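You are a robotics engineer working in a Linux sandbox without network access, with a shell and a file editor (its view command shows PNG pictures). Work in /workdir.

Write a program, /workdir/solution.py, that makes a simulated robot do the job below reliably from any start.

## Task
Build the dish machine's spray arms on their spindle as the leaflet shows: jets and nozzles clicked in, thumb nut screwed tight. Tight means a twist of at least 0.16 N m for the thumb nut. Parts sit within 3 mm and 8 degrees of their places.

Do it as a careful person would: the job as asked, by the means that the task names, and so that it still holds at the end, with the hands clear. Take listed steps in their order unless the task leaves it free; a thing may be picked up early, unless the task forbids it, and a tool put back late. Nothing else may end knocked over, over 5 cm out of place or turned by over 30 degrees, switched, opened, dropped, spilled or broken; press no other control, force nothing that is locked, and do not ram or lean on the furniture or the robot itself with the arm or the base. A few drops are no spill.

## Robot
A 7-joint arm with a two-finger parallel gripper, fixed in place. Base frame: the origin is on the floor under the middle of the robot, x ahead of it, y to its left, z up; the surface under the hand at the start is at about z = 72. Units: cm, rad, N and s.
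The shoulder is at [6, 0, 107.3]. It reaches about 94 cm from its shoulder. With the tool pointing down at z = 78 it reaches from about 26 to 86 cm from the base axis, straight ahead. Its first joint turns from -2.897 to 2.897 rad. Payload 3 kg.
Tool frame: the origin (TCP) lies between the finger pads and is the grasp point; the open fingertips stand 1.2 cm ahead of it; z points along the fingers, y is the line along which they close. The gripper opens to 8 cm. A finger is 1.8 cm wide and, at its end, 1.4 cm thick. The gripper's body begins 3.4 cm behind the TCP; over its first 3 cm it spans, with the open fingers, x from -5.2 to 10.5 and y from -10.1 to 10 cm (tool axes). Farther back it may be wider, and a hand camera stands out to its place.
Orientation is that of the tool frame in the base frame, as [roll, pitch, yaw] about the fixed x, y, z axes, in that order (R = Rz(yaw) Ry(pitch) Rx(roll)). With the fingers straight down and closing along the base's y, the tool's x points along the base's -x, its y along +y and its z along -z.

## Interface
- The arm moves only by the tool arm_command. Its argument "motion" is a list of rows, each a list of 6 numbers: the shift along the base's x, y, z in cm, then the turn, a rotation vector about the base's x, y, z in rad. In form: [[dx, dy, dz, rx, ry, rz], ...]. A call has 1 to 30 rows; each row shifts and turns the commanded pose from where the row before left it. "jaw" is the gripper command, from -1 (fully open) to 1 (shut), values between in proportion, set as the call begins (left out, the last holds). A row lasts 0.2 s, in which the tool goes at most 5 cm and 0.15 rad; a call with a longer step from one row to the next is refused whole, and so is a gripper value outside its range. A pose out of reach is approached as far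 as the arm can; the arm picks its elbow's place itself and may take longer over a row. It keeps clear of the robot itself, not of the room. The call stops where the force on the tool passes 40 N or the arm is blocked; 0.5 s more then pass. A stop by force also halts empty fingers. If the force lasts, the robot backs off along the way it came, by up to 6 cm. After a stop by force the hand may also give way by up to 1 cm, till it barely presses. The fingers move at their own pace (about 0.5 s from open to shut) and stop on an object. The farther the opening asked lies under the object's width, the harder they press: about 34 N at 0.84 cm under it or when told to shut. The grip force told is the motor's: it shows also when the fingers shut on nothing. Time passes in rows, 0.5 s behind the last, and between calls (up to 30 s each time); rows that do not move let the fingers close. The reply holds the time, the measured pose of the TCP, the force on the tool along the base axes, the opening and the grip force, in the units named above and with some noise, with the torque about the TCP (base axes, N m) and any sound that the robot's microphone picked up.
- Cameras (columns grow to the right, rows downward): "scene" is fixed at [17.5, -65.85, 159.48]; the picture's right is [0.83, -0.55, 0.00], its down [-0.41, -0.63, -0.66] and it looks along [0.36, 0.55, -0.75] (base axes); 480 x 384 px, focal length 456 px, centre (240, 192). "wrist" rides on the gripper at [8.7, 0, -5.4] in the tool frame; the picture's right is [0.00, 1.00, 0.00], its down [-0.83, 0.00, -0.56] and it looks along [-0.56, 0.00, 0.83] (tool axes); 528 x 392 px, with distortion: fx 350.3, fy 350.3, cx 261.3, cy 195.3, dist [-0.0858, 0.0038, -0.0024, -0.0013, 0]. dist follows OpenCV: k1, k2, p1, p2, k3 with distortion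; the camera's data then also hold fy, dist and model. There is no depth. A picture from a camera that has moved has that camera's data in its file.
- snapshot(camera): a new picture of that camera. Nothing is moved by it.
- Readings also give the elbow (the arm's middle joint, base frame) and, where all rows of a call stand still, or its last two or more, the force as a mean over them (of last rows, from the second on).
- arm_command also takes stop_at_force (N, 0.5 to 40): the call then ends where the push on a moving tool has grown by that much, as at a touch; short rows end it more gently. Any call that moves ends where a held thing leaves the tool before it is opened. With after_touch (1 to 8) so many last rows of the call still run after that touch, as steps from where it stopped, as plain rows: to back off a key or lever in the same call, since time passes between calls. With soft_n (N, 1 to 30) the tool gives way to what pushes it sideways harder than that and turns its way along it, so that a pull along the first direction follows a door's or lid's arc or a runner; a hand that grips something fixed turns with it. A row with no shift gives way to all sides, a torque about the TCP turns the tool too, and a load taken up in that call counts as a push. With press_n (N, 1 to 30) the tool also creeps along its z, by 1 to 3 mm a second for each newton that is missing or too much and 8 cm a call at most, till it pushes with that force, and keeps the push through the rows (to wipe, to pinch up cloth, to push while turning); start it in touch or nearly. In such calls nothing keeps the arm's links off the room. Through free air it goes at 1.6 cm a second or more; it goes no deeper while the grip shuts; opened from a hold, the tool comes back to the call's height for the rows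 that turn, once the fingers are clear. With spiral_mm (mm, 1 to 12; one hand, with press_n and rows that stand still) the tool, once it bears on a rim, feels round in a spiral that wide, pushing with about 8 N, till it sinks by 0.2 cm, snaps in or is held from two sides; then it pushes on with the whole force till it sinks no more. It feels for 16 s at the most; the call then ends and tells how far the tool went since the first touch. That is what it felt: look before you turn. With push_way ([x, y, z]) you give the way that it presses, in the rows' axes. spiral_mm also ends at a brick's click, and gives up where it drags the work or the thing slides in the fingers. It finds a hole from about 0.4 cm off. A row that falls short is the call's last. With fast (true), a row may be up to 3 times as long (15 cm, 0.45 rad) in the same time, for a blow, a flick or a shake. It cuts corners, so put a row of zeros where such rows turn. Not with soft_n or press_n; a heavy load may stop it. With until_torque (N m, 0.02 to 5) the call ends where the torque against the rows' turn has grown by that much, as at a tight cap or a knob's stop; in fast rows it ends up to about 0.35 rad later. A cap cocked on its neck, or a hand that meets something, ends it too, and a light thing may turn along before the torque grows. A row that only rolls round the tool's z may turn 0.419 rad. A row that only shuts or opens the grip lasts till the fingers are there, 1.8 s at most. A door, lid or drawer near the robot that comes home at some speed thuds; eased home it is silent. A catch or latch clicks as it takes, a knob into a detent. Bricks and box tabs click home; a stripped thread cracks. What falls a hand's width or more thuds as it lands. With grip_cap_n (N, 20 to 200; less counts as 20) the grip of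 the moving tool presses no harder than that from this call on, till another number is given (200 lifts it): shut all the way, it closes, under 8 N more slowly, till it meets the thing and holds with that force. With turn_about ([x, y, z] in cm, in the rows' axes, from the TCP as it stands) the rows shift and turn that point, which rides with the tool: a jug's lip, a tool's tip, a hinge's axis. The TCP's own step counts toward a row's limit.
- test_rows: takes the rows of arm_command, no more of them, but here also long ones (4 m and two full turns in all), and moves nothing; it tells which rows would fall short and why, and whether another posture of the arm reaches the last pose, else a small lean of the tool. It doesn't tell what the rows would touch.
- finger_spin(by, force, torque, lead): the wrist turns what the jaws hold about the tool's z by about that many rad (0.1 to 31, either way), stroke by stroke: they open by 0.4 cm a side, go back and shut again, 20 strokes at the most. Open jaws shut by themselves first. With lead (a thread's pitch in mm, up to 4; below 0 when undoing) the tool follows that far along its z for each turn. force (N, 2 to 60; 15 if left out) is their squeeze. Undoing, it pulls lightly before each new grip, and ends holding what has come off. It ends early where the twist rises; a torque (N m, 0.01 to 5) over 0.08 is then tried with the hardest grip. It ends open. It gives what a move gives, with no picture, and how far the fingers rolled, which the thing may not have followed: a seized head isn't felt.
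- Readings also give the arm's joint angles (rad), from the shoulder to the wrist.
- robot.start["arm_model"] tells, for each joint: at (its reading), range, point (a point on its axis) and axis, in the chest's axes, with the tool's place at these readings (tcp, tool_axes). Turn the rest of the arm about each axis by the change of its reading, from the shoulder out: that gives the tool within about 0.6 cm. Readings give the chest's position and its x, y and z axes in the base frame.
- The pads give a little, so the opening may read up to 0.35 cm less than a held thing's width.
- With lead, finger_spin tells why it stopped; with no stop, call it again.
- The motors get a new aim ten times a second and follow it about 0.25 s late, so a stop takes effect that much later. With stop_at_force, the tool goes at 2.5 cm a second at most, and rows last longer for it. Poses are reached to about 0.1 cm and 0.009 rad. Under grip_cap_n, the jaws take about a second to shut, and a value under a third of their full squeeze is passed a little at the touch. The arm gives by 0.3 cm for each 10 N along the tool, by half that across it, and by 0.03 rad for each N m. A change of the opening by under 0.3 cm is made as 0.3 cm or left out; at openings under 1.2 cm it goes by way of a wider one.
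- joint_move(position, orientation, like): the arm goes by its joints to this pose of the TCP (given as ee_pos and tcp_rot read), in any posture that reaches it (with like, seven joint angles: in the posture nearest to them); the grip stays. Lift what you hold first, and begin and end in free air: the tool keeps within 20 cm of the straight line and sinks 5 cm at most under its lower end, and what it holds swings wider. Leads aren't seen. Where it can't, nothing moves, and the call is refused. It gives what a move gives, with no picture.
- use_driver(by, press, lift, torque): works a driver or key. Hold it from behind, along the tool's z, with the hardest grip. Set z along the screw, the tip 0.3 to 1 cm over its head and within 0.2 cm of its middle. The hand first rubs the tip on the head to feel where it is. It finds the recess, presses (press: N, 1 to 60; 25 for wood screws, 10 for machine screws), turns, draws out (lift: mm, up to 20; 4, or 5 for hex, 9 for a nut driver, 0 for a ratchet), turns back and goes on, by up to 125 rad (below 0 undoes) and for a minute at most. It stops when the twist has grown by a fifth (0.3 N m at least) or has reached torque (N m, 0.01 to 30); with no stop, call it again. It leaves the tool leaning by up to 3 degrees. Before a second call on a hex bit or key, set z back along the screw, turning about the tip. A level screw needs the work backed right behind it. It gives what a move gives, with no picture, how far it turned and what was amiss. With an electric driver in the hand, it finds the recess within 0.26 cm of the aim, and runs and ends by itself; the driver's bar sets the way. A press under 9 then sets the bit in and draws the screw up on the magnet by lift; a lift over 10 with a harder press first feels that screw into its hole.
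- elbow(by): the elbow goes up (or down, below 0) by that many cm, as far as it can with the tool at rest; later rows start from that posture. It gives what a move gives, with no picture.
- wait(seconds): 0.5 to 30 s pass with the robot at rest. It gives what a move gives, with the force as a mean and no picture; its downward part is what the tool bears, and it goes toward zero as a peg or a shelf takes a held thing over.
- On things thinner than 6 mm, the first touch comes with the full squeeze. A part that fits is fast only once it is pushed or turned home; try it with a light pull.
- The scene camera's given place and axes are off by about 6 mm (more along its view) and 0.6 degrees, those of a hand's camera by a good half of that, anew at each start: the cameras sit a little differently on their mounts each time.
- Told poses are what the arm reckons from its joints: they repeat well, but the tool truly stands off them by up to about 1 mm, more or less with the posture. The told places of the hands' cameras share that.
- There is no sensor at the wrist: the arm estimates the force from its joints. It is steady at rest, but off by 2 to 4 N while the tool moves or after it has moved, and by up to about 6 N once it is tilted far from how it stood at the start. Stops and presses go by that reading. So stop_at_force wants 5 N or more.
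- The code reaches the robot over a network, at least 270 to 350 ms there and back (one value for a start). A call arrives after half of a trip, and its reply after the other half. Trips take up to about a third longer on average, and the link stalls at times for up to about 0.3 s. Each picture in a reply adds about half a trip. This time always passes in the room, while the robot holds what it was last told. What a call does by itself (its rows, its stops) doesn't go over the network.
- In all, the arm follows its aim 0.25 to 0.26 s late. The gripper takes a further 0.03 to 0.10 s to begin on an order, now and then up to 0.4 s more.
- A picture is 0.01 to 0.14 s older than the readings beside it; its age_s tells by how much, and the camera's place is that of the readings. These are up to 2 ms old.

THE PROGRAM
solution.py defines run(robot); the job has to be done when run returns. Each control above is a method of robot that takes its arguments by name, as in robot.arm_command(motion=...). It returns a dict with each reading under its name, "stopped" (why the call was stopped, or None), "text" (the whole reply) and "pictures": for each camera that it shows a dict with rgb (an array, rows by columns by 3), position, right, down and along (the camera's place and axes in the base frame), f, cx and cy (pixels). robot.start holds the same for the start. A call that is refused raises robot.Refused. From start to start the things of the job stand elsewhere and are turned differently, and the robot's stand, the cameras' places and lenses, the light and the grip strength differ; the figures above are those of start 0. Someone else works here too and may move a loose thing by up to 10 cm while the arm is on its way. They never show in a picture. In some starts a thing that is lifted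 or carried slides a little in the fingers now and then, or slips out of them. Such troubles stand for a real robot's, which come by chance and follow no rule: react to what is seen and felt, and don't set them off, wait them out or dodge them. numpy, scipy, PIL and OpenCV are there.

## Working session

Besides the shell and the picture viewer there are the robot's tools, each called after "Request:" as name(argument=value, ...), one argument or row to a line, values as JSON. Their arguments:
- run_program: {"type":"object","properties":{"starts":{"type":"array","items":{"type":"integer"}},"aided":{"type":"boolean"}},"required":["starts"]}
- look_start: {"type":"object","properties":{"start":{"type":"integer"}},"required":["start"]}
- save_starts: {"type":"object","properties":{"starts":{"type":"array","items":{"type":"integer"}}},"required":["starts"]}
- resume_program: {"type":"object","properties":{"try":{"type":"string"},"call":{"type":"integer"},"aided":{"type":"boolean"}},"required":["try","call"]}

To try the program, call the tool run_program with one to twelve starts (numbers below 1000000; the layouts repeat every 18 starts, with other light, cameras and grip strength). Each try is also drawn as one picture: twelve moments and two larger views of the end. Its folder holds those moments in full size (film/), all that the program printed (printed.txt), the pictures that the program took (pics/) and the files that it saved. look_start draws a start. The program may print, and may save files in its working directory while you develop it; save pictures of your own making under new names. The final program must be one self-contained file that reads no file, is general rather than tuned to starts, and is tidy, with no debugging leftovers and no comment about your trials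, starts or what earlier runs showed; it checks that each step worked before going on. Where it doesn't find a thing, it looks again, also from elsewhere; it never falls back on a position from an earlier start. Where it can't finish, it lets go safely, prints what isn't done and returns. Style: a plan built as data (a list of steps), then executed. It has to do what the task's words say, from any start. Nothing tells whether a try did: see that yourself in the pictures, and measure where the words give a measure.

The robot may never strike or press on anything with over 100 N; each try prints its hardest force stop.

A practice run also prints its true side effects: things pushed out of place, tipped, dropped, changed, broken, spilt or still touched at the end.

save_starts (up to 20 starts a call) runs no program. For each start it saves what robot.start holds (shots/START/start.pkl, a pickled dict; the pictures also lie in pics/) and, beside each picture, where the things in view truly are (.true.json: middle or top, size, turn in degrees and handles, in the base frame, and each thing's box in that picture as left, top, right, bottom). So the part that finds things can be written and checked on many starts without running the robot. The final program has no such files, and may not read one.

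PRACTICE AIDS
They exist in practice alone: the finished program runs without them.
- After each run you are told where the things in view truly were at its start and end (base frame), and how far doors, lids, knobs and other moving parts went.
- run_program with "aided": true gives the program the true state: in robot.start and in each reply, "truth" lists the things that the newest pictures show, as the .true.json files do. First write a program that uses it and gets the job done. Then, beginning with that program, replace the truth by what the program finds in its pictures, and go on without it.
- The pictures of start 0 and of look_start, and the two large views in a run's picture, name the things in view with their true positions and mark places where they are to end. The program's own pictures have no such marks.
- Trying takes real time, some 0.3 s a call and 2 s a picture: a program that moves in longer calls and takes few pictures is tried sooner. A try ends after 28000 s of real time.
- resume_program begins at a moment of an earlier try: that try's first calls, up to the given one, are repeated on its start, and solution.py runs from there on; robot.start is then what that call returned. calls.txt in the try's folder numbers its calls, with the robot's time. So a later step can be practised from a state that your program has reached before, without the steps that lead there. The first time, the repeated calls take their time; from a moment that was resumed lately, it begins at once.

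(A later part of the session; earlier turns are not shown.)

```bash
cd /workdir && cat src/a_shapes.py
```

```text
"""Builds the dish machine's spray arms on their spindle, as the leaflet shows.

Lengths are in cm and angles in rad. A pose is a 4 x 4 matrix; a part's own z is
the axis that points up once it is fitted.
"""
import itertools
import math
from dataclasses import dataclass

import cv2
import numpy as np
from numpy.linalg import inv, norm
from scipy.spatial import cKDTree
from scipy.spatial.transform import Rotation

DEG = math.pi / 180
TABLE = 72.0
OPEN = 8.0
X, Y, Z = np.eye(3)


# ---------------------------------------------------------------- geometry

def unit(v):
    v = np.asarray(v, float)
    return v / (norm(v, axis=-1, keepdims=True) + 1e-12)


def spin(vector):
    return cv2.Rodrigues(np.asarray(vector, float))[0]


def turn_between(a, b):
    """The rotation vector that takes pose a's axes to pose b's."""
    return Rotation.from_matrix(b[:3, :3] @ a[:3, :3].T).as_rotvec()


def pose(origin=(0, 0, 0), axes=np.eye(3)):
    T = np.eye(4)
    T[:3, :3], T[:3, 3] = axes, origin
    return T


def apply(T, points):
    return points @ T[:3, :3].T + T[:3, 3]


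def shifted(T, by):
    return pose(by) @ T


def nudged(T, step, pivot=None):
    """T shifted by step[:3] and turned by step[3:6] about the pivot (its origin if left out)."""
    pivot, R = T[:3, 3] if pivot is None else pivot, spin(step[3:6])
    return pose(pivot + step[:3] + R @ (T[:3, 3] - pivot), R @ T[:3, :3])


def level(angle):
    return np.array([math.cos(angle), math.sin(angle), 0.0])


def bearing(v):
    return math.atan2(v[1], v[0])


def wrap(angle, period=2 * math.pi):
    return (angle + period / 2) % period - period / 2


def tipped(heading, tilt):
    """Axes whose z leans from the vertical by tilt towards the heading."""
    return spin(Z * heading) @ spin(Y * tilt)


def tilt_of(T):
    return math.acos(np.clip(T[2, 2], -1, 1))


def hand_axes(heading, pitch=0.0):
    """Fingers down, then swung towards the heading by pitch, which lowers the camera."""
    return tipped(heading, math.pi - pitch)


# ------------------------------------------------------------------ shapes

class Lathe:
    """A solid of revolution: (radius, z) corners from the bottom up, and a bore."""

    def __init__(self, profile, bore=0.0, at=(0, 0, 0), step=0.22):
        self.profile, self.bore, self.at = np.array(profile, float), bore, np.array(at, float)
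        self.step = step
        loop = np.vstack([[bore, profile[0][1]], self.profile, [bore, profile[-1][1]]])
        sides = np.roll(loop, -1, 0) - loop
        faces = unit(np.c_[sides[:, 1], -sides[:, 0]])
        rims = []
        for corner, out in zip(loop, unit(faces + np.roll(faces, 1, 0))):
            if corner[0] > 0:
                count = int(np.clip(2 * math.pi * corner[0] / step, 14, 64))
                rims.append(self._ring(corner, out, (np.arange(count) + 0.5) * 2 * math.pi / count))
        self.rims = np.concatenate(rims)
        self.walls = [wall for wall in zip(loop[1:-2], sides[1:-2], faces[1:-2]) if wall[2][0] > 0.3]
        around = np.linspace(0, 2 * math.pi, int(10 + 7 * self.profile[:, 0].max()), endpoint=False)
        self.lumps = [np.concatenate([self._ring(start + share * side, face, around)[:, 0]
                                      for share in np.linspace(0, 1, 2 + int(norm(side) / 0.7))])
                      for start, side, face in self.walls]
        self.skin = np.concatenate(self.lumps)

    def _ring(self, corner, out, angles, along=None):
        def lift(rz):
            rz = np.asarray(rz)
            return np.stack(np.broadcast_arrays(rz[..., 0] * np.cos(angles), rz[..., 0] * np.sin(angles),
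                                                rz[..., 1]), -1)
        way = np.c_[-np.sin(angles), np.cos(angles), 0 * angles] if along is None else lift(along)
        return np.stack([lift(corner) + self.at, way, lift(out)], 1)

    def edges(self, eye):
        """Rows of (point, direction, outward) on the rims and on the outline seen from the eye."""
        eye, found = eye - self.at, [self.rims]
        for start, side, face in self.walls:
            graze = (start[0] - face[1] * (eye[2] - start[1]) / face[0]) / (norm(eye[:2]) + 1e-9)
            if abs(graze) < 1:
                count = int(np.clip(norm(side) / self.step, 1, 14))
                corners = np.tile(start + side * ((np.arange(count) + 0.5) / count)[:, None], (2, 1))
                angles = bearing(eye) + np.repeat([1, -1], count) * math.acos(graze)
                found.append(self._ring(corners, face, angles, unit(side)))
        return np.concatenate(found)

    def holds(self, points):
        q = points - self.at
        radius = np.hypot(q[..., 0], q[..., 1])
        outer = np.interp(q[..., 2], self.profile[:, 1], self.profile[:, 0], left=0, right=0)
        return (radius < outer) & (radius >= self.bore)


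class Block:
    """A box between two corners, given in a frame of its own."""

    def __init__(self, low, high, step=0.5, frame=np.eye(4)):
        self.low, self.high, self.frame = np.array(low, float), np.array(high, float), frame
        middle, half = (self.low + self.high) / 2, (self.high - self.low) / 2
        rows = []
        for k, signs in itertools.product(range(3), itertools.product((-1, 1), repeat=2)):
            out, way, count = np.insert(signs, k, 0), np.eye(3)[k], max(1, int(2 * half[k] / step))
            rows += [(middle + half * (out + way * s), way, unit(out))
                     for s in (np.arange(count) + 0.5) * 2 / count - 1]
        self.rims = np.array(rows) @ frame[:3, :3].T + np.outer((1, 0, 0), frame[:3, 3])
        ticks = [np.linspace(a, b, 2 + int((b - a) / step / 1.2)) for a, b in zip(self.low, self.high)]
        grid = np.stack(np.meshgrid(*ticks), -1).reshape(-1, 3)
        self.skin = apply(frame, grid[((grid == self.low) | (grid == self.high)).any(1)])
        self.lumps = [self.skin]

    def edges(self, eye):
        return self.rims

    def holds(self, points):
        local = (points - self.frame[:3, 3]) @ self.frame[:3, :3]
        return ((local > self.low) & (local < self.high)).all(-1)


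class Mark:
    """Edges drawn on a face, with no body of their own."""

    def __init__(self, rows):
        self.rims = np.array(rows, float)
        self.skin, self.lumps = self.rims[:1, 0], []

    @classmethod
    def circle(cls, radius, at):
        return cls([(at + radius * level(a), level(a + math.pi / 2), Z) for a in np.arange(16) * math.pi / 8])

    def edges(self, eye):
        return self.rims

    def holds(self, points):
        return np.zeros(points.shape[:-1], bool)


class Shape:
    """A kind of thing: its solids, and the band of its axis where the pads take it."""

    DEPTHS = np.array([0.04, 0.1, 0.2, 0.35, 0.55, 0.8, 1.2, 1.7, 2.4, 3.4, 5.0])

    def __init__(self, *solids, band=None, width=None, sockets=(), seat=None, two_faced=False, on_fingers=False):
        self.solids, self.band, self.width = solids, band, width
        self.sockets, self.seat = sockets, seat
        self.two_faced, self.on_fingers = two_faced, on_fingers
        self.skin = np.concatenate([solid.skin for solid in solids])
        self.low, self.high = self.skin.min(0), self.skin.max(0)
        self.middle = (self.low + self.high) / 2
        self.reach = norm(self.skin - self.middle, axis=1).max()

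    def holds(self, points):
        return np.any([solid.holds(points) for solid in self.solids], 0)

    def edges(self, eye):
        """The edges that the eye sees, and which of them lie on the outline."""
        rows = np.concatenate([solid.edges(eye) for solid in self.solids])
        probe = rows[:, 0] + 0.03 * rows[:, 2]
        depths = np.r_[-self.DEPTHS, 0, self.DEPTHS]
        march = probe[:, None] + unit(probe - eye)[:, None] * depths[:, None]
        hit = self.holds(march)
        seen = ~hit[:, depths <= 0].any(1)
        return rows[seen], ~hit[seen].any(1)


def ring(radius, height):
    return Shape(Lathe([(radius, 0), (radius, height)], bore=0.65),
                 band=(0, height), width=2 * radius, two_faced=True)


def spray_arm(half, width, seat, hub, height, sockets, mouth):
    sockets = [side * reach for reach in sockets for side in (1, -1)]
    return Shape(Lathe([(hub, 0), (hub, height)], bore=0.65),
                 Block((-half, -width / 2, 0), (-hub * 0.8, width / 2, seat)),
                 Block((hub * 0.8, -width / 2, 0), (half, width / 2, seat)),
                 Block((-half - 0.8, -width / 2, 0), (-half, width / 2, seat)),
                 Block((half, -width / 2, 0), (half + 0.8, width / 2, seat)),
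                 *[Mark.circle(mouth, np.array([x, 0, seat])) for x in sockets],
                 band=(0, height), width=2 * hub, sockets=sockets, seat=seat)


JET = Shape(Lathe([(0.37, -1.0), (0.5, -0.83), (0.5, 0), (1.05, 0), (1.05, 1.12), (0.55, 1.6)]),
            Mark.circle(0.25, 1.6 * Z), band=(0, 1.12), width=2.1)
NOZZLE = Shape(Lathe([(0.28, -0.8), (0.38, -0.66), (0.38, 0), (0.74, 0), (0.74, 1.12), (0.35, 1.5)], step=0.16),
               band=(0, 1.12), width=1.48)
BEARING, SPACER, WASHER = ring(1.8, 1.0), ring(1.4, 2.2), ring(1.5, 0.4)
NUT = Shape(Lathe([(0.92, 0), (0.92, 0.4), (1.68, 0.4), (1.68, 1.6)], bore=0.45), band=(0.4, 1.6), width=3.4)
WASH_ARM = spray_arm(15, 3.0, 1.8, 2.4, 2.4, (6.5, 12.5), 0.6)
RINSE_ARM = spray_arm(13, 2.0, 1.4, 1.8, 2.0, (5.5, 11.0), 0.46)
BOSS, SHOULDER, TIP = 3.5, 11.5, 12.7
SPINDLE = Shape(Lathe([(5, 0), (5, 0.5), (2.2, 0.5), (2.2, BOSS), (0.55, BOSS), (0.55, SHOULDER),
                       (0.4, SHOULDER), (0.4, TIP)], step=0.35))
BOLTS = Shape(*[Lathe([(0.52, 0.5), (0.52, 0.9)], at=3.7 * level((k + 0.5) * math.pi / 2)) for k in range(4)])
RACK = Shape(Block((-10, -5.5, 0), (10, 5.5, 2.0)))
LEAFLET = Shape(Block((0, -21, 0), (0.3, 21, 29.7), 1.0, pose((0, 0, 0.45), spin(Y * 30.5 * DEG))),
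                Block((0.3, -21, 0), (19.3, 21, 0.4), 1.5))
LEAFLET_FOOT = Shape(Block((0, -21, 0), (3, 21, 1)))

# Each kind of thing: its shape, the colour it is found by, and how many there are.
KINDS = {
    "spindle": (SPINDLE, "grey", 1),
    "leaflet": (LEAFLET, "grey", 1),
    "rack": (RACK, "grey", 2),
    "wash arm": (WASH_ARM, "grey", 1),
    "rinse arm": (RINSE_ARM, "grey", 1),
    "bearing": (BEARING, "green", 1),
    "red jet": (JET, "red", 2),
    "blue jet": (JET, "blue", 2),
    "washer": (WASHER, "orange", 1),
    "nozzle": (NOZZLE, "brass", 4),
    "spacer": (SPACER, "black", 1),
    "nut": (NUT, "grey", 1),
}
```

```bash
cd /workdir && cat src/b_vision.py
```

```text
# ------------------------------------------------------------------ vision

MOUNT = pose((8.655, 0, -5.32), np.c_[Y, np.cross(unit((-0.562, 0, 0.827)), Y), unit((-0.562, 0, 0.827))])

# One finger in the tool frame, with y counted from the face of its pad.
FINGER = [((-0.9, 0, -0.58), (0.9, 1.45, 1.15)),
          ((-0.95, 0.75, -1.5), (0.95, 2.3, -0.58)),
          ((-1.05, 1.2, -3.4), (1.05, 2.75, -1.5))]
PAD_EDGES = [((0.88, 0.925, -0.4), (0.88, 0.92, 0.85), Y),
             ((0.5, 0.77, -0.6), (-0.7, 0.77, -0.6), Y),
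             ((0.82, 0.3, 1.0), (0.82, 0.75, 1.01), Z),
             ((-0.88, 0.2, -0.54), (-0.88, 0.6, -0.55), -X)]

# Hue and least saturation in the plane of log(red / green) and log(blue / green).
PAINTS = {"red": (-4 * DEG, 0.4), "orange": (-54 * DEG, 0.42), "brass": (-74 * DEG, 0.3),
          "green": (-136 * DEG, 0.35), "blue": (135 * DEG, 0.42)}


def ramp(values, start, end):
    return np.clip((values - start) / (end - start), 0, 1).astype("f4")


def finger_boxes(gap):
    boxes = np.array(FINGER) + Y * gap / 2
    return np.concatenate([boxes, np.sort(boxes * (1, -1, 1), axis=1)])


def corners_of(boxes):
    picks = np.array(list(itertools.product((0, 1), repeat=3)))
    return boxes[:, picks, np.arange(3)]


def lookup(image, pixels):
    flat = pixels.astype("f4").reshape(-1, pixels.shape[-2], 2)
    values = cv2.remap(image, flat[..., 0], flat[..., 1], cv2.INTER_LINEAR, borderMode=cv2.BORDER_REPLICATE)
    return values.reshape(pixels.shape[:-1] + image.shape[2:])


def blot(image, pixels, margin=0):
    hull = cv2.convexHull(pixels.round().astype("i4"))
    cv2.fillConvexPoly(image, hull, 0)
    cv2.polylines(image, [hull], True, 0, 2 * margin + 1)


class Eye:
    """What is learnt about the wrist camera: where it sits, and how it shows white and the table."""

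    def __init__(self):
        self.mount = MOUNT
        self.white = np.zeros(2)
        self.table = np.array([-0.2, 0.13])


class View:
    """One picture of the wrist camera."""

    def __init__(self, picture, gap, eye):
        self.eye, self.gap = eye, gap
        left, _, right = np.linalg.svd(np.c_[picture["right"], picture["down"], picture["along"]])
        self.tool = pose(picture["position"], left @ right) @ inv(MOUNT)
        self.focus = np.array([picture["f"], picture.get("fy", picture["f"])])
        self.centre = np.array([picture["cx"], picture["cy"]])
        self.dist = picture.get("dist", np.zeros(5))
        self.size = np.array(picture["rgb"].shape[1::-1])
        smooth = cv2.GaussianBlur(picture["rgb"].astype("f4"), (0, 0), 0.7)
        self.tones = 16 * np.sqrt(smooth + 4)
        logs = np.log(smooth + 8)
        self.chroma, self.light = logs[..., [0, 2]] - logs[..., 1:2], logs.max(-1)
        self.layers = {}

    @property
    def camera(self):
        return self.tool @ self.eye.mount

    def pixels(self, points):
        """Where points given in the camera's frame fall in the picture."""
        xy = np.clip(points[..., :2] / np.maximum(points[..., 2:], 0.1), -1.3, 1.3)
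        x, y = xy[..., 0], xy[..., 1]
        k1, k2, p1, p2, k3 = self.dist
        r2 = x * x + y * y
        gain = 1 + r2 * (k1 + r2 * (k2 + r2 * k3))
        return self.centre + self.focus * np.stack([x * gain + 2 * p1 * x * y + p2 * (r2 + 2 * x * x),
                                                    y * gain + 2 * p2 * x * y + p1 * (r2 + 2 * y * y)], -1)

    def project(self, points):
        return self.pixels(apply(inv(self.camera), points))

    def frames(self, pixels, margin=3):
        return ((pixels > margin) & (pixels < self.size - 1 - margin)).all(-1)

    def behind_fingers(self, points, margin=0.06):
        """Whether a finger stands between the camera and points given in the camera's frame."""
        origin, rays = self.eye.mount[:3, 3], points @ self.eye.mount[:3, :3].T
        boxes = finger_boxes(self.gap) + np.array([[-margin], [margin]])
        cuts = (boxes - origin) / (rays[:, None, None] + 1e-9)
        enter, leave = cuts.min(2).max(-1), cuts.max(2).min(-1)
        return ((enter < leave) & (enter < 1)).any(1)

    def shows(self, points, margin=3):
        local = apply(inv(self.camera), np.atleast_2d(points))
        return self.frames(self.pixels(local), margin) & ~self.behind_fingers(local)

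    def layer(self, name):
        """How much each pixel looks like the named colour, from 0 to 1."""
        if name not in self.layers:
            self.layers[name] = self._paint(name)
        return self.layers[name]

    def _paint(self, name):
        if name == "clear":
            clear = np.ones(self.light.shape, "u1")
            for box in corners_of(finger_boxes(self.gap)):
                blot(clear, self.project(apply(self.tool, box)))
            return cv2.erode(clear, np.ones((7, 7)), borderValue=0).astype("f4")
        if name == "black":
            usual = np.median(self.light[self.layer("clear") > 0])
            return ramp(usual - self.light, 0.45, 0.85) * (1 - self.layer("blue"))
        if name == "hole":
            filled = cv2.morphologyEx(self.light, cv2.MORPH_CLOSE, np.ones((17, 17)))
            return ramp(filled - self.light, 0.1, 0.5)
        chroma = self.chroma - self.eye.white
        if name in PAINTS:
            hue, least = PAINTS[name]
            along, across = chroma @ level(hue)[:2], chroma @ level(hue + math.pi / 2)[:2]
            return ramp(along, least - 0.09, least + 0.09) * ramp(abs(np.arctan2(across, along)), 0.55, 0.3)
        table = self.eye.table
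        along, across = chroma @ table / (table @ table), abs(chroma @ unit((-table[1], table[0])))
        if name == "table":
            return ramp(along, 0.35, 0.65) * ramp(along, 2.2, 1.7) * ramp(across, 0.2, 0.1)
        return ramp(along, 0.65, 0.35) * ramp(norm(chroma, axis=-1), 0.4, 0.25)

    def cover(self, image, shape, T):
        """Blots a thing out of an image."""
        for solid in shape.solids:
            for lump in solid.lumps:
                blot(image, self.project(apply(T, lump)), 3)

    def contour(self, shape, T):
        """A shape's visible edges: their points, pixels, normals in the picture, and which are outline."""
        rows, outline = shape.edges(inv(T)[:3, 3])
        points = apply(T, rows[:, 0])
        pixels = self.pixels(points)
        way, out = [self.pixels(points + 0.02 * rows[:, k] @ T[:3, :3].T) - pixels for k in (1, 2)]
        normals = unit(way[:, ::-1] * (1, -1))
        normals *= np.where((normals * out).sum(1) < 0, -1, 1)[:, None]
        keep = self.frames(pixels) & (shape.on_fingers | ~self.behind_fingers(points))
        return rows[keep, 0], pixels[keep], normals[keep], outline[keep]

    def search(self, pixels, normals, reach, colour=None):
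        """The likeliest edge along each normal: its offset in pixels and its contrast.

        With a colour, only an edge where that colour ends counts.
        """
        steps = np.arange(-reach - 1.5, reach + 1.6, 0.5)
        line = pixels[:, None] + normals[:, None] * steps[:, None]
        beside = normals[:, None, ::-1] * (0.8, -0.8)
        image = self.layer(colour) if colour else self.tones
        profile = sum(lookup(image, line + k * beside) for k in (-1, 0, 1)) / 3
        drop = profile[:, :-2] - profile[:, 2:]
        slope = 60 * np.maximum(drop, 0) if colour else norm(drop, axis=2)
        before, here, after = slope[:, :-2], slope[:, 1:-1], slope[:, 2:]
        merit = (here >= before) * (here > after) * np.sqrt(here) * np.exp(-1.2 * (steps[2:-2] / reach) ** 2)
        best = np.arange(len(pixels)), merit.argmax(1)
        fine = 0.25 * (before - after)[best] / np.minimum((before + after - 2 * here)[best], -1e-6)
        return steps[2:-2][best[1]] + np.clip(fine, -0.3, 0.3), here[best] * (merit[best] > 0)


def adjust(sights, slack, passes, colour=None):
    """Finds the numbers x that lay shapes on their edges in the pictures.

    A sight is (view, shape, place), where place(x) is the shape's pose before the camera.
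    slack tells how far each number may be from 0. A pass is (reach in cm, by colour or not).
    """
    slack = np.asarray(slack, float)
    x = np.zeros(len(slack))
    for reach, by_colour in passes:
        ties = []
        for view, shape, place in sights:
            T = place(x)
            points, pixels, normals, outline = view.contour(shape, T)
            if by_colour:
                points, pixels, normals = points[outline], pixels[outline], normals[outline]
            if len(points) > 3:
                span = max(1.5, round(reach * view.focus[0] / norm(apply(T, shape.middle))))
                offsets, contrast = view.search(pixels, normals, span, colour if by_colour else None)
                ties.append((view, place, points, normals, (pixels * normals).sum(1) + offsets,
                             np.c_[ramp(contrast, 3, 14), np.full(len(points), 0.25 * span + 0.1)]))
        if not ties:
            break

        def misses(numbers):
            return np.concatenate([(view.pixels(apply(place(numbers), points)) * normals).sum(1) - wanted
                                   for view, place, points, normals, wanted, _ in ties])
        trust, scale = np.concatenate([tie[-1] for tie in ties]).T
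        miss = misses(x)
        slopes = np.array([misses(x + 1e-4 * e) - miss for e in np.eye(len(x))]).T / 1e-4
        step = np.zeros(len(x))
        for _ in range(4):
            weights = trust / (1 + ((miss + slopes @ step) / scale) ** 2) / (1 + scale) ** 2
            step = -np.linalg.solve(slopes.T * weights @ slopes + np.diag(slack ** -2),
                                    slopes.T * weights @ miss + x / slack ** 2)
        x = x + step
    return x


def edge_score(views, shape, T):
    """The share of a shape's edges that the pictures show, from 0 to 1."""
    found = []
    for view in views:
        _, pixels, normals, _ = view.contour(shape, inv(view.camera) @ T)
        if len(pixels) > 3:
            offsets, contrast = view.search(pixels, normals, 2)
            found.extend(ramp(contrast, 3, 10) * np.exp(-(offsets / 1.3) ** 2))
    return sum(found) / (len(found) + 5)


def paint_score(views, shape, T, colour):
    """How well a shape's silhouette and the patch of its colour cover each other, from 0 to 1."""
    ticks = np.linspace(-1.15, 1.15, 28) * shape.reach
    grid = np.stack(np.meshgrid(ticks, ticks), -1).reshape(-1, 2)
    grid, both, either = grid[norm(grid, axis=1) < ticks[-1]], 0, 1
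    for view in views:
        local = inv(view.camera) @ T
        middle = apply(local, shape.middle)
        sideways = unit(np.cross(middle, Y))
        points = middle + grid @ np.array([sideways, unit(np.cross(middle, sideways))])
        pixels = view.pixels(points)
        seen = view.frames(pixels) & ~view.behind_fingers(points)
        inside = shape.holds(apply(inv(local), points[:, None] + unit(points)[:, None] * ticks[2:-2, None])).any(1)
        paint = lookup(view.layer(colour), pixels)
        both, either = both + (inside * paint)[seen].sum(), either + np.maximum(inside, paint)[seen].sum()
    return both / either


def bore_score(views, T):
    """How clearly the nut shows a dark hole in a plain face, from 0 to 1."""
    scores, around = [], np.array([level(k * math.pi / 8) for k in range(16)])
    for view in views:
        facing = unit(apply(inv(T), view.camera[:3, 3]))[2]
        if abs(facing) > 0.4:
            hole, face = [lookup(view.light, view.project(apply(T, radius * around + Z * height)))
                          for radius, height in ([(0.2, 1.6), (1.1, 1.6)] if facing > 0 else [(0.2, 0), (1.35, 0.4)])]
            scores.append(ramp(np.median(face) - hole.mean(), 0.05, 0.3) * ramp(face.std(), 0.25, 0.1))
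    return sum(scores) / (len(scores) + 0.3)


def agreement(views, shape, T, colour):
    """How well the pictures bear out a shape at a pose, from 0 to 1."""
    edges = edge_score(views, shape, T)
    if shape is NUT:
        return 0.75 * edges + 0.25 * bore_score(views, T)
    return edges if colour == "grey" else (edges + paint_score(views, shape, T, colour)) / 2


ROUGH = [(0.9, True), (0.6, True), (0.35, True)]
FINE = [(0.25, False), (0.15, False), (0.08, False), (0.06, False)]


def fit(views, shape, T, slack, passes, colour=None):
    """The pose near T that suits the pictures; slack is for a shift and a turn in base axes."""
    pivot = apply(T, shape.middle)
    sights = [(view, shape, lambda x, back=inv(view.camera): back @ nudged(T, x, pivot)) for view in views]
    return nudged(T, adjust(sights, slack, passes, colour), pivot)


def pad_shape():
    rows = [(start + s * (end - start), unit(end - start), out)
            for edge in np.array(PAD_EDGES) for side in (1, -1)
            for start, end, out in [(edge + np.outer((1, 1, 0), Y * OPEN / 2)) * (1, side, 1)]
            for s in np.linspace(0, 1, int(3 + 8 * norm(end - start)))]
    return Shape(Mark(rows), on_fingers=True)


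PADS = pad_shape()


def calibrate(eye, views):
    """Finds the camera's true place on the hand, and its colours, from pictures with open fingers."""
    ticks = np.arange(-1.0, 1.01, 0.07)
    shifts = np.stack(np.meshgrid(ticks, ticks, np.arange(-1.3, 1.31, 0.13)), -1).reshape(-1, 1, 3)
    rows, light = PADS.solids[0].rims[::2], np.mean([view.light for view in views], 0)
    inner, outer = [lookup(light, views[0].pixels(apply(inv(MOUNT), rows[:, 0] + k * rows[:, 2]) - shifts))
                    for k in (-0.08, 0.08)]
    rough = MOUNT @ pose(shifts[np.clip(outer - inner, -0.6, 0.6).mean(1).argmax(), 0])
    sights = [(view, PADS, lambda x: inv(nudged(rough, x, np.zeros(3)))) for view in views[:4]]
    eye.mount = nudged(rough, adjust(sights, [0.3] * 3 + [0.003] * 3, FINE[1:]), np.zeros(3))
    clear = views[0].layer("clear") > 0
    fingers = cv2.erode((~clear).astype("u1"), np.ones((19, 19)), borderValue=0) > 0
    eye.white = np.median([view.chroma[fingers] for view in views], (0, 1))
    ground = np.concatenate([view.chroma[clear][::20] for view in views]) - eye.white
    eye.table = np.median(ground[norm(ground, axis=1) > 0.13], 0)


def true_up(eye, views, things):
    """Refines the camera's turn on its mount, and large things that lie on the table, together."""
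    start = eye.mount

    def placed(k, x):
        return nudged(things[k].at, np.r_[x[7 + 3 * k:9 + 3 * k], x[6], 0, 0, x[9 + 3 * k]])
    sights = [(view, PADS, lambda x: inv(nudged(start, x, np.zeros(3)))) for view in views[:4]]
    sights += [(view, thing.shape, lambda x, k=k, view=view:
                inv(view.tool @ nudged(start, x, np.zeros(3))) @ placed(k, x))
               for k, thing in enumerate(things) for view in views if view.shows(thing.middle)[0]]
    x = adjust(sights, [0.1] * 3 + [0.003] * 3 + [0.08] + [0.5, 0.5, 0.05] * len(things), FINE[:3])
    eye.mount = nudged(start, x, np.zeros(3))
    for k, thing in enumerate(things):
        thing.at = placed(k, x)
```

```bash
cd /workdir && cat src/c_world.py
```

```text
# ------------------------------------------------------------------- world

@dataclass(eq=False)
class Thing:
    kind: str
    at: np.ndarray
    score: float = 0.0
    fitted: bool = False

    @property
    def shape(self):
        return KINDS[self.kind][0]

    @property
    def colour(self):
        return KINDS[self.kind][1]

    @property
    def middle(self):
        return apply(self.at, self.shape.middle)

    @property
    def small(self):
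        return self.shape.reach < 3


class Canvas:
    """Pictures laid together as a map seen from above, at a height that may vary over the map."""

    CELL = 0.25

    def __init__(self, views, height):
        self.views = views
        spread = np.array([(x, y, 1) for x in (-0.8, 0.8) for y in (-0.6, 0.6)])
        rays = [(view.camera[:3, 3], spread @ view.camera[:3, :3].T) for view in views]
        feet = np.concatenate([eye + ray * (eye[2] - TABLE) / np.maximum(-ray[:, 2:], 0.6) for eye, ray in rays])
        self.origin = np.floor(feet.min(0)[:2])
        xy = np.stack(np.meshgrid(*[np.arange(a, b, self.CELL) for a, b in zip(self.origin, feet.max(0))]), -1)
        self.points = np.dstack([xy, height(xy) if callable(height) else np.full(xy.shape[:2], height)])
        self.pixels = [view.project(self.points).astype("f4") for view in views]
        self.nearness = [(30 / norm(self.points - view.camera[:3, 3], axis=-1)) ** 4 for view in views]

    def layer(self, name, hide=()):
        """The map of a colour, with the things in hide left out, and where it was seen at all."""
        total, weight = 0, 0
        for view, pixels, nearness in zip(self.views, self.pixels, self.nearness):
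            clear = view.layer("clear").copy()
            for thing in hide:
                view.cover(clear, thing.shape, thing.at)
            counts = lookup(clear, pixels) * nearness
            total, weight = total + counts * lookup(view.layer(name), pixels), weight + counts
        return (total / (weight + 1e-3)).astype("f4"), weight > 0.01

    def peaks(self, image, least, apart):
        """Places where the image is highest, best first."""
        size = 2 * int(apart / self.CELL) + 1
        image = image + np.linspace(0, 1e-3, image.size, dtype="f4").reshape(image.shape)
        tops = (image >= cv2.dilate(image, np.ones((size, size)))) & (image > least)
        return self.points[tops][np.argsort(-image[tops])]

    def stencil_match(self, image, shape, reach, headings):
        """The pose at which the image is most set within a flat shape and most clear around it."""
        ticks = np.arange(-reach, reach + 0.01, self.CELL)
        grid = np.stack(np.meshgrid(ticks, ticks, [0.3]), -1)[:, :, 0]
        best = (-1, None)
        for heading in headings:
            local = grid @ spin(Z * heading)
            inner = shape.holds(local).astype("f4")
            around = cv2.dilate(inner, np.ones((13, 13))) - cv2.dilate(inner, np.ones((3, 3)))
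            if shape is LEAFLET_FOOT:
                around *= (local[..., 0] < 1.5) * np.where(abs(local[..., 1]) > shape.high[1], 5, 1)
            score = cv2.filter2D(image, -1, inner / inner.sum() - around / around.sum())
            spot = np.unravel_index(score.argmax(), score.shape)
            if score[spot] > best[0]:
                best = (score[spot], pose((*self.points[spot][:2], TABLE), spin(Z * heading)))
        return best


def nearest_views(views, point, count=4):
    """The pictures that show a small thing at this point whole, nearest first."""
    spread = point + 1.3 * np.array([X, -X, Y, -Y])
    showing = [view for view in views if view.shows(spread).all()]
    return sorted(showing, key=lambda view: norm(view.camera[:3, 3] - point))[:count]


def guesses(shape):
    """The ways in which a small part may have come to rest."""
    tilts = (0, 40, 90) if shape.two_faced else (0, 45, 90, 135, 180)
    return [tipped(k * math.pi / 4, tilt * DEG) for tilt in tilts for k in range(8 if tilt % 180 else 1)]


def underside(shape, T):
    return apply(T, shape.skin)[:, 2].min()


def at_rest(shape, T, floor=TABLE):
    """The pose of rest on a flat top that is nearest to T."""
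    tilt = 90 * DEG if shape in (JET, NOZZLE) else round(tilt_of(T) / (90 * DEG)) * 90 * DEG
    hinge = level(bearing(T[:3, 2]) + math.pi / 2)
    T = nudged(T, np.r_[0, 0, 0, hinge * (tilt - tilt_of(T))], apply(T, shape.middle))
    return shifted(T, Z * (floor - underside(shape, T)))


class World:
    """The things that have been found, and the part of the table that is known to be bare."""

    SURE = 0.45

    def __init__(self):
        self.things = []
        self.bare = np.zeros((0, 2))

    def all(self, kind):
        return [thing for thing in self.things if thing.kind == kind]

    def one(self, kind):
        return self.all(kind)[0]

    def missing(self):
        return [kind for kind, (_, _, count) in KINDS.items() if len(self.all(kind)) < count]

    def ground(self, xy):
        """The height of what a part at these places rests on."""
        height = np.full(xy.shape[:-1], TABLE)
        for rack in self.all("rack"):
            local = (xy - rack.at[:2, 3]) @ rack.at[:2, :2]
            height[(abs(local) < RACK.high[:2]).all(-1)] += RACK.high[2]
        return height

    def read(self, views, small=True):
        """Adds what is still missing and shows in these pictures."""
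        for kind in self.missing():
            if KINDS[kind][0].reach > 3:
                self._find_large(views, kind)
        kinds = [kind for kind in self.missing() if KINDS[kind][0].reach < 3]
        if small and kinds:
            canvas = Canvas(views, lambda xy: self.ground(xy) + 1.0)
            for kind in kinds:
                self._find_small(canvas, kind)

    def _find_large(self, views, kind):
        shape, colour, count = KINDS[kind]
        flat, top, headings = shape, shape.seat or shape.high[2], np.arange(0, 180, 4) * DEG
        if kind == "spindle":
            top, headings = 0.5, [0]
        elif kind == "leaflet":
            if not self.all("spindle"):
                return
            flat, top = LEAFLET_FOOT, 0.5
            headings = bearing(self.one("spindle").middle) + np.arange(-60, 61, 3) * DEG
        canvas = Canvas(views, TABLE + top)
        while len(self.all(kind)) < count:
            image, _ = canvas.layer(colour, [thing for thing in self.things if not thing.small])
            score, at = canvas.stencil_match(image, flat, math.ceil(flat.high[:2].max()) + 4, headings)
            at = fit(views, shape, at, [1, 1, 0.05, 0.002, 0.002, 0.1], ROUGH[:2] + FINE, colour)
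            thing = Thing(kind, at, edge_score(views, shape, at))
            if score < 0.45 or thing.score < 0.4:
                return
            self.things.append(thing)

    def _find_small(self, canvas, kind):
        shape, colour, count = KINDS[kind]
        tall = self.all("leaflet") + [thing for thing in self.things if thing.fitted]
        arms = self.all("wash arm") + self.all("rinse arm")
        image, _ = canvas.layer(colour, self.things if kind == "nut" else tall + arms * (kind == "spacer"))
        blur = 0.45 * shape.high[0] / canvas.CELL
        seeds = list(canvas.peaks(cv2.GaussianBlur(image, (0, 0), blur), 0.2, shape.high[0])[:24])
        if kind == "nut":
            holes, _ = canvas.layer("hole", tall + arms + [thing for thing in self.things if thing.small])
            seeds += list(canvas.peaks(cv2.GaussianBlur(holes, (0, 0), 1.2), 0.12, 1.5)[:24])
        found = [self.identify(canvas.views, kind, seed) for seed in seeds if self.on_table(seed, 1.0)]
        for thing in sorted(filter(None, found), key=lambda thing: -thing.score):
            apart = all(norm(other.middle - thing.middle) > 1.3 for other in self.things)
            if apart and thing.score > (0.3 if kind == "nut" else self.SURE) and len(self.all(kind)) < count:
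                self.things.append(thing)

    def map_table(self, views):
        canvas = Canvas(views, TABLE)
        image, _ = canvas.layer("table")
        bare = cv2.erode((image > 0.5).astype("u1"), np.ones((5, 5)))
        _, labels, stats, _ = cv2.connectedComponentsWithStats(bare)
        main = labels == 1 + stats[1:, cv2.CC_STAT_AREA].argmax()
        self.bare = np.vstack([self.bare, canvas.points[::4, ::4, :2][main[::4, ::4]]])
        self.rim = cv2.convexHull(self.bare.astype("f4"))

    def on_table(self, point, margin):
        return cv2.pointPolygonTest(self.rim, (float(point[0]), float(point[1])), True) > margin

    def identify(self, views, kind, seed, known=None):
        """The best pose of a small part near the seed, out of all the ways it may lie."""
        shape, colour, _ = KINDS[kind]
        views = nearest_views(views, seed)
        if not views:
            return None
        paint = None if kind == "nut" else colour
        rough = [(reach, bool(paint)) for reach, _ in ROUGH]
        floor = self.ground(seed[None, :2])[0]
        starts = [] if known is None else [known]
        for axes in guesses(shape):
            T = pose(seed - axes @ shape.middle, axes)
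            starts.append(shifted(T, Z * (floor - underside(shape, T))))
        lift = 0.8 if len(views) > 1 else 0.1

        def best(poses, turn, passes, count):
            poses = [fit(views, shape, T, [1, 1, lift, turn, turn, 0.4], passes, paint) for T in poses]
            scored = [Thing(kind, T, agreement(views, shape, T, colour)) for T in poses
                      if underside(shape, T) > TABLE - 0.6]
            return sorted(scored, key=lambda thing: -thing.score)[:count]
        likely = best(starts, 0.05, rough + FINE[:1], 4)
        return next(iter(best([thing.at for thing in likely], 0.2, FINE, 1)), None)
```

```bash
cd /workdir && cat src/d_arm.py
```

```text
# --------------------------------------------------------------------- arm

class Hitch(Exception):
    """Something did not go as planned; the step can be tried again."""


class Chain:
    """The arm's joints, for many postures at once."""

    def __init__(self, start):
        model, chest = start["arm_model"], np.array(start["chest position"])
        self.rest, (self.low, self.high) = np.array(model["at"]), np.array(model["range"]).T
        self.pivots, self.axes = np.array(model["point"]) + chest, unit(model["axis"])
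        left, _, right = np.linalg.svd(np.array(model["tool_axes"]).T)
        self.tool = pose(model["tcp"] + chest, left @ right)
        self.cross = np.array([np.cross(np.eye(3), axis) for axis in self.axes])

    def forward(self, joints):
        """The tool's poses, and the pivots and axes of the joints."""
        T = np.tile(np.eye(4), (len(joints), 1, 1))
        pivots, axes = [], []
        for turn, pivot, axis, cross in zip((joints - self.rest).T[..., None, None], self.pivots, self.axes, self.cross):
            pivots.append(T[:, :3, :3] @ pivot + T[:, :3, 3])
            axes.append(T[:, :3, :3] @ axis)
            T[:, :3, :3] = T[:, :3, :3] @ (np.eye(3) + np.sin(turn) * cross + (1 - np.cos(turn)) * cross @ cross)
            T[:, :3, 3] = pivots[-1] - T[:, :3, :3] @ pivot
        return T @ self.tool, np.stack(pivots, 1), np.stack(axes, 1)

    def approach(self, goals, joints, rounds, margin=0.0, upright=0.0):
        """Moves the joints towards the goals by the least turns; gives them and what is left to go."""
        low, high = self.low + margin, self.high - margin
        for count in range(rounds + 1):
            tools, pivots, axes = self.forward(joints)
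            error = np.c_[(goals[:, :3, 3] - tools[:, :3, 3]) / 40,
                          Rotation.from_matrix(goals[:, :3, :3] @ tools[:, :3, :3].transpose(0, 2, 1)).as_rotvec()]
            if count == rounds:
                return joints, norm(error, axis=1)
            slopes = np.concatenate([np.cross(axes, tools[:, None, :3, 3] - pivots) / 40, axes], 2)
            wish = -joints * np.eye(7)[2] * upright * (count < rounds - 8)
            error -= np.einsum("nij,ni->nj", slopes, wish)
            free = np.ones(joints.shape)
            for _ in range(2):
                some = slopes * free[..., None]
                pull = np.linalg.solve(some.transpose(0, 2, 1) @ some + 1e-3 * np.eye(6), error[..., None])
                step = (some @ pull)[..., 0] + wish
                free[((joints <= low) & (step < 0)) | ((joints >= high) & (step > 0))] = 0
            joints = np.clip(joints + step * np.minimum(1, 0.35 / (abs(step).max(1, keepdims=True) + 1e-9)), low, high)

    def postures(self, goals):
        """The best posture for each pose, and its strain: 0 is easy, infinite is out of reach."""
        goals = np.asarray(goals)
        wrists = goals[:, :3, 3] - 21 * goals[:, :3, 2]
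        base = np.arctan2(wrists[:, 1], wrists[:, 0])
        heading = np.arctan2(-goals[:, 0, 1], goals[:, 1, 1])
        seeds = []
        for swing, lap in ((0, 0), (0, 1), (1.9, 0), (-1.9, 0)):
            roll = wrap(base - heading - 0.75 * swing + 0.8) - 0.8
            roll = roll - lap * np.sign(roll + 0.8) * 2 * math.pi
            seeds.append(np.column_stack(np.broadcast_arrays(base, 0.5, 0, 1.8, swing, 1.0, roll)))
        seeds = np.clip(np.concatenate(seeds), self.low, self.high)
        joints, error = self.approach(np.tile(goals, (4, 1, 1)), seeds, 32, margin=0.12, upright=0.3)
        room = np.minimum(joints - self.low, self.high - joints)
        strain = (ramp(room, 0.5, 0.1).sum(1) + 2 * ramp(joints[:, 3], 1.1, 0.6) + 2 * ramp(abs(joints[:, 2]), 0.2, 1.4)
                  + ramp(joints[:, 5], 0.5, 0.1))
        strain = np.where((error < 0.004) & (joints[:, 3] > 0.6) & (abs(joints[:, 2]) < 1.3), strain, np.inf)
        best = strain.reshape(4, -1).argmin(0) * len(goals) + np.arange(len(goals))
        return joints[best], strain[best]


# The gripper's body, the camera and the last links, as boxes in the tool frame or the camera's.
BODY = np.array([((-2.1, -10.2, -6.4), (2.1, 10.2, -3.4)), ((-3.2, -10.2, -10.6), (3.2, 10.2, -6.4)),
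                 ((-5.2, -1.8, -8.2), (-2, 1.8, -4.2)), ((2, -1.5, -10), (8.5, 1.5, -6.8)),
                 ((-4.6, -9, -16), (4.6, 4.6, -10.6)), ((-5.2, -5.2, -29), (5.2, 5.2, -16))])
CAMERA_BODY = np.array([((-1.5, -1.4, -2.7), (1.5, 1.4, 0.1))])
BODY_CORNERS = np.vstack([*corners_of(BODY), apply(MOUNT, corners_of(CAMERA_BODY)[0])])


def box_distance(points, boxes):
    if not len(points):
        return 99.0
    outside = np.maximum(boxes[:, None, 0] - points, points - boxes[:, None, 1])
    worst = outside.max(-1)
    return worst.min() if worst.min() < 0 else norm(np.maximum(outside, 0), axis=-1).min()


class Obstacles:
    """Everything that the hand must keep clear of, as points, besides the table and the wall."""

    PEGS = np.array([(x, y, 2.55) for x in (-4, 4) for y in (-2.8, 2.8)])
    RIB = np.array([(x, y, -0.02) for x in (-0.4, 0.4) for y in np.arange(-2.4, 2.5, 0.4)])

    def __init__(self, things, without=()):
        clouds = [apply(thing.at, thing.shape.skin) for thing in things if thing not in without]
        for rack in (thing for thing in things if thing.kind == "rack"):
            clouds.append(apply(rack.at, self.PEGS))
            clouds += [apply(pose(thing.middle - 0.2 * Z, rack.at[:3, :3]), self.RIB) for thing in things
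                       if thing.kind == "washer" and norm(thing.middle - rack.middle) < 9 and not thing.fitted]
        self.points = np.concatenate(clouds)
        self.tree = cKDTree(self.points)
        self.leaflet = next(thing.at for thing in things if thing.kind == "leaflet")
        self.board = self.points[self.points[:, 2] > TABLE + 3][::4]

    def _room(self, points):
        return min(points[:, 2].min() - TABLE, 17 - apply(inv(self.leaflet), points)[:, 0].max())

    def fingers(self, tool, gap, with_table=True):
        boxes = finger_boxes(gap) + np.outer((0, 1), 0.05 * Z)
        near = self.points[self.tree.query_ball_point(tool[:3, 3], gap / 2 + 6.5)]
        room = box_distance(apply(inv(tool), near), boxes)
        return min(room, self._room(apply(tool, np.vstack(corners_of(boxes))))) if with_table else room

    def body(self, tool):
        corners = apply(tool, BODY_CORNERS)
        near = self.points[((self.points > corners.min(0) - 2) & (self.points < corners.max(0) + 2)).all(1)]
        local = apply(inv(tool), near)
        return min(box_distance(local, BODY), box_distance(apply(inv(MOUNT), local), CAMERA_BODY), self._room(corners))

    def links(self, pivots):
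        spine = np.linspace(pivots[3], pivots[5], 8)
        return min(norm(self.board - spine[:, None], axis=2).min(), self._room(spine)) - 8

    def load(self, shape, T):
        points = apply(T, shape.skin[::2])
        return min(self.tree.query(points, distance_upper_bound=5)[0].min() - 0.3, self._room(points))

    def hand(self, tool, gap, held=None):
        """The least room round the hand and what it holds, given as (shape, pose in the tool)."""
        room = min(self.fingers(tool, gap), self.body(tool))
        return min(room, self.load(held[0], tool @ held[1])) if held else room


def steps_between(a, b, stride=4.0, swing=0.13):
    shift, turn = b[:3, 3] - a[:3, 3], turn_between(a, b)
    count = max(1, math.ceil(max(norm(shift) / stride, norm(turn) / swing)))
    return [nudged(a, np.r_[shift, turn] * k / count) for k in range(1, count + 1)]


class Hand:
    """Moves the tool. Rows add up on the commanded pose, so that pose is kept here as aim."""

    def __init__(self, robot):
        self.robot, self.reply = robot, robot.start
        self.chain, self.eye = Chain(robot.start), Eye()
        self.aim, self.opening = self.measured, OPEN
        self.heard = ""

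    @property
    def measured(self):
        return pose(self.reply["ee_pos"], Rotation.from_euler("xyz", self.reply["tcp_rot"]).as_matrix())

    @property
    def joints(self):
        return np.array(self.reply["joint angles"])

    @property
    def gap(self):
        return self.reply["finger_gap"]

    def call(self, control, **arguments):
        try:
            self.reply = getattr(self.robot, control)(**arguments)
        except self.robot.Refused as refusal:
            raise Hitch(f"{control} was refused: {refusal}")
        self.heard += str(self.reply.get("heard", ""))
        return self.reply

    def rows(self, poses):
        return [np.r_[b[:3, 3] - a[:3, 3], turn_between(a, b)].tolist() for a, b in zip([self.aim] + poses, poses)]

    def follow(self, poses, **options):
        """Runs through the poses, one to a row; False if it was stopped on the way."""
        for first in range(0, len(poses), 30):
            batch = poses[first:first + 30]
            reply = self.call("arm_command", motion=self.rows(batch), **options)
            if reply["stopped"] or "out of reach" in reply["text"]:
                self.aim = self.measured
                return False
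            self.aim = batch[-1]
        return True

    def glide(self, poses):
        """A move through free air, which ends at rest."""
        if not self.follow(poses + poses[-1:] * 2):
            raise Hitch(f"the arm did not get through: {self.reply['stopped'] or 'out of reach'}")
        off = np.r_[self.aim[:3, 3] - self.measured[:3, 3], turn_between(self.measured, self.aim)]
        if norm(off[:3]) > 0.25 or norm(off[3:]) > 0.016:
            goal, self.aim = self.aim, self.measured
            self.follow(steps_between(self.aim, goal) + [goal] * 2)

    def line(self, goal, stride=4.0):
        self.glide(steps_between(self.aim, goal, stride))

    def rise(self, by, stride=2.0):
        self.line(shifted(self.aim, Z * by), stride)

    def feel(self, goal, force, stride=0.3):
        """Goes straight for the goal; False if the push grew by that force before it."""
        return self.follow(steps_between(self.aim, goal, stride) + [goal], stop_at_force=force)

    def open(self, width):
        self.opening = float(np.clip(width, 0, OPEN))
        self.call("arm_command", motion=[[0.0] * 6], jaw=1 - 2 * self.opening / OPEN)

    def look(self):
        picture = self.call("snapshot", camera="wrist")["pictures"]["wrist"]
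        return View(picture, OPEN if self.opening == OPEN else self.gap, self.eye)

    def route(self, goal, posture, obstacles, held):
        """A way to the goal that goes up, across and down, no higher than it has to; None if there is none."""
        start, gap = self.aim, max(self.gap, 1.0)
        least = min(1.2, *[obstacles.hand(end, gap, held) - 0.1 for end in (start, goal)]) if obstacles else 0
        low = max(start[2, 3], goal[2, 3])
        for height, detour in ((0, 0), (3, 0), (6, 0), (9, 0), (13, 0), (18, 0), (13, 15), (25, 15)):
            if height and low + height > TABLE + 40:
                continue
            up, over = [shifted(end, Z * (low + height - end[2, 3])) for end in (start, goal)]
            across = self._crossing(up, over, posture, detour)
            way = steps_between(start, up) + [up] * (up[2, 3] > start[2, 3] + 1) + across
            way += ([over] + steps_between(over, goal)) * (over[2, 3] > goal[2, 3] + 0.01)
            if obstacles is None or self._passes(way, obstacles, gap, held, least):
                return way
        return None

    def _crossing(self, a, b, posture, detour):
        """Straight from a to b, turning as the joints would on their own shortest way."""
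        shares = np.linspace(0, 1, 40)[:, None]
        first = self.chain.approach(a[None], self.joints[None], 10)[0]
        last = self.chain.approach(b[None], posture[None], 10)[0]
        poses = self.chain.forward(first + shares * (last - first))[0]
        slip_a, slip_b = turn_between(poses[0], a), turn_between(poses[-1], b)
        inward = -unit((a + b)[:3, 3] * (1, 1, 0)) * detour
        way, previous = [], a
        for T, (share,) in zip(poses, shares):
            T = pose(a[:3, 3] + share * (b - a)[:3, 3] + inward * math.sin(math.pi * share),
                     spin((1 - share) * slip_a + share * slip_b) @ T[:3, :3])
            if share == 1 or norm((T - previous)[:3, 3]) > 2.8 or norm(turn_between(previous, T)) > 0.09:
                way += steps_between(previous, T, 4.8, 0.145)
                previous = T
        return way

    def _passes(self, way, obstacles, gap, held, least):
        joints, previous = self.joints[None], self.aim
        for T in way:
            if any(obstacles.hand(between, gap, held) < least for between in steps_between(previous, T, 2.5, 0.1)):
                return False
            joints, error = self.chain.approach(T[None], joints, 5, margin=0.02)
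            if error[0] > 0.02 or obstacles.links(self.chain.forward(joints)[1][0]) < 1:
                return False
            previous = T
        return True

    def travel(self, goal, obstacles, held=None):
        """Goes to a pose by a clear way, and lifts the elbow there if it has sunk."""
        (posture,), (strain,) = self.chain.postures([goal])
        way = self.route(goal, posture, obstacles, held) if strain < np.inf else None
        if way is None:
            raise Hitch("there is no clear way for the hand")
        self.glide(way)
        sunk = self.chain.forward(posture[None])[1][0, 3, 2] - self.reply["elbow"][2]
        if sunk > 2:
            self.call("elbow", by=float(sunk))
            self.aim = self.measured
            self.line(goal)
```

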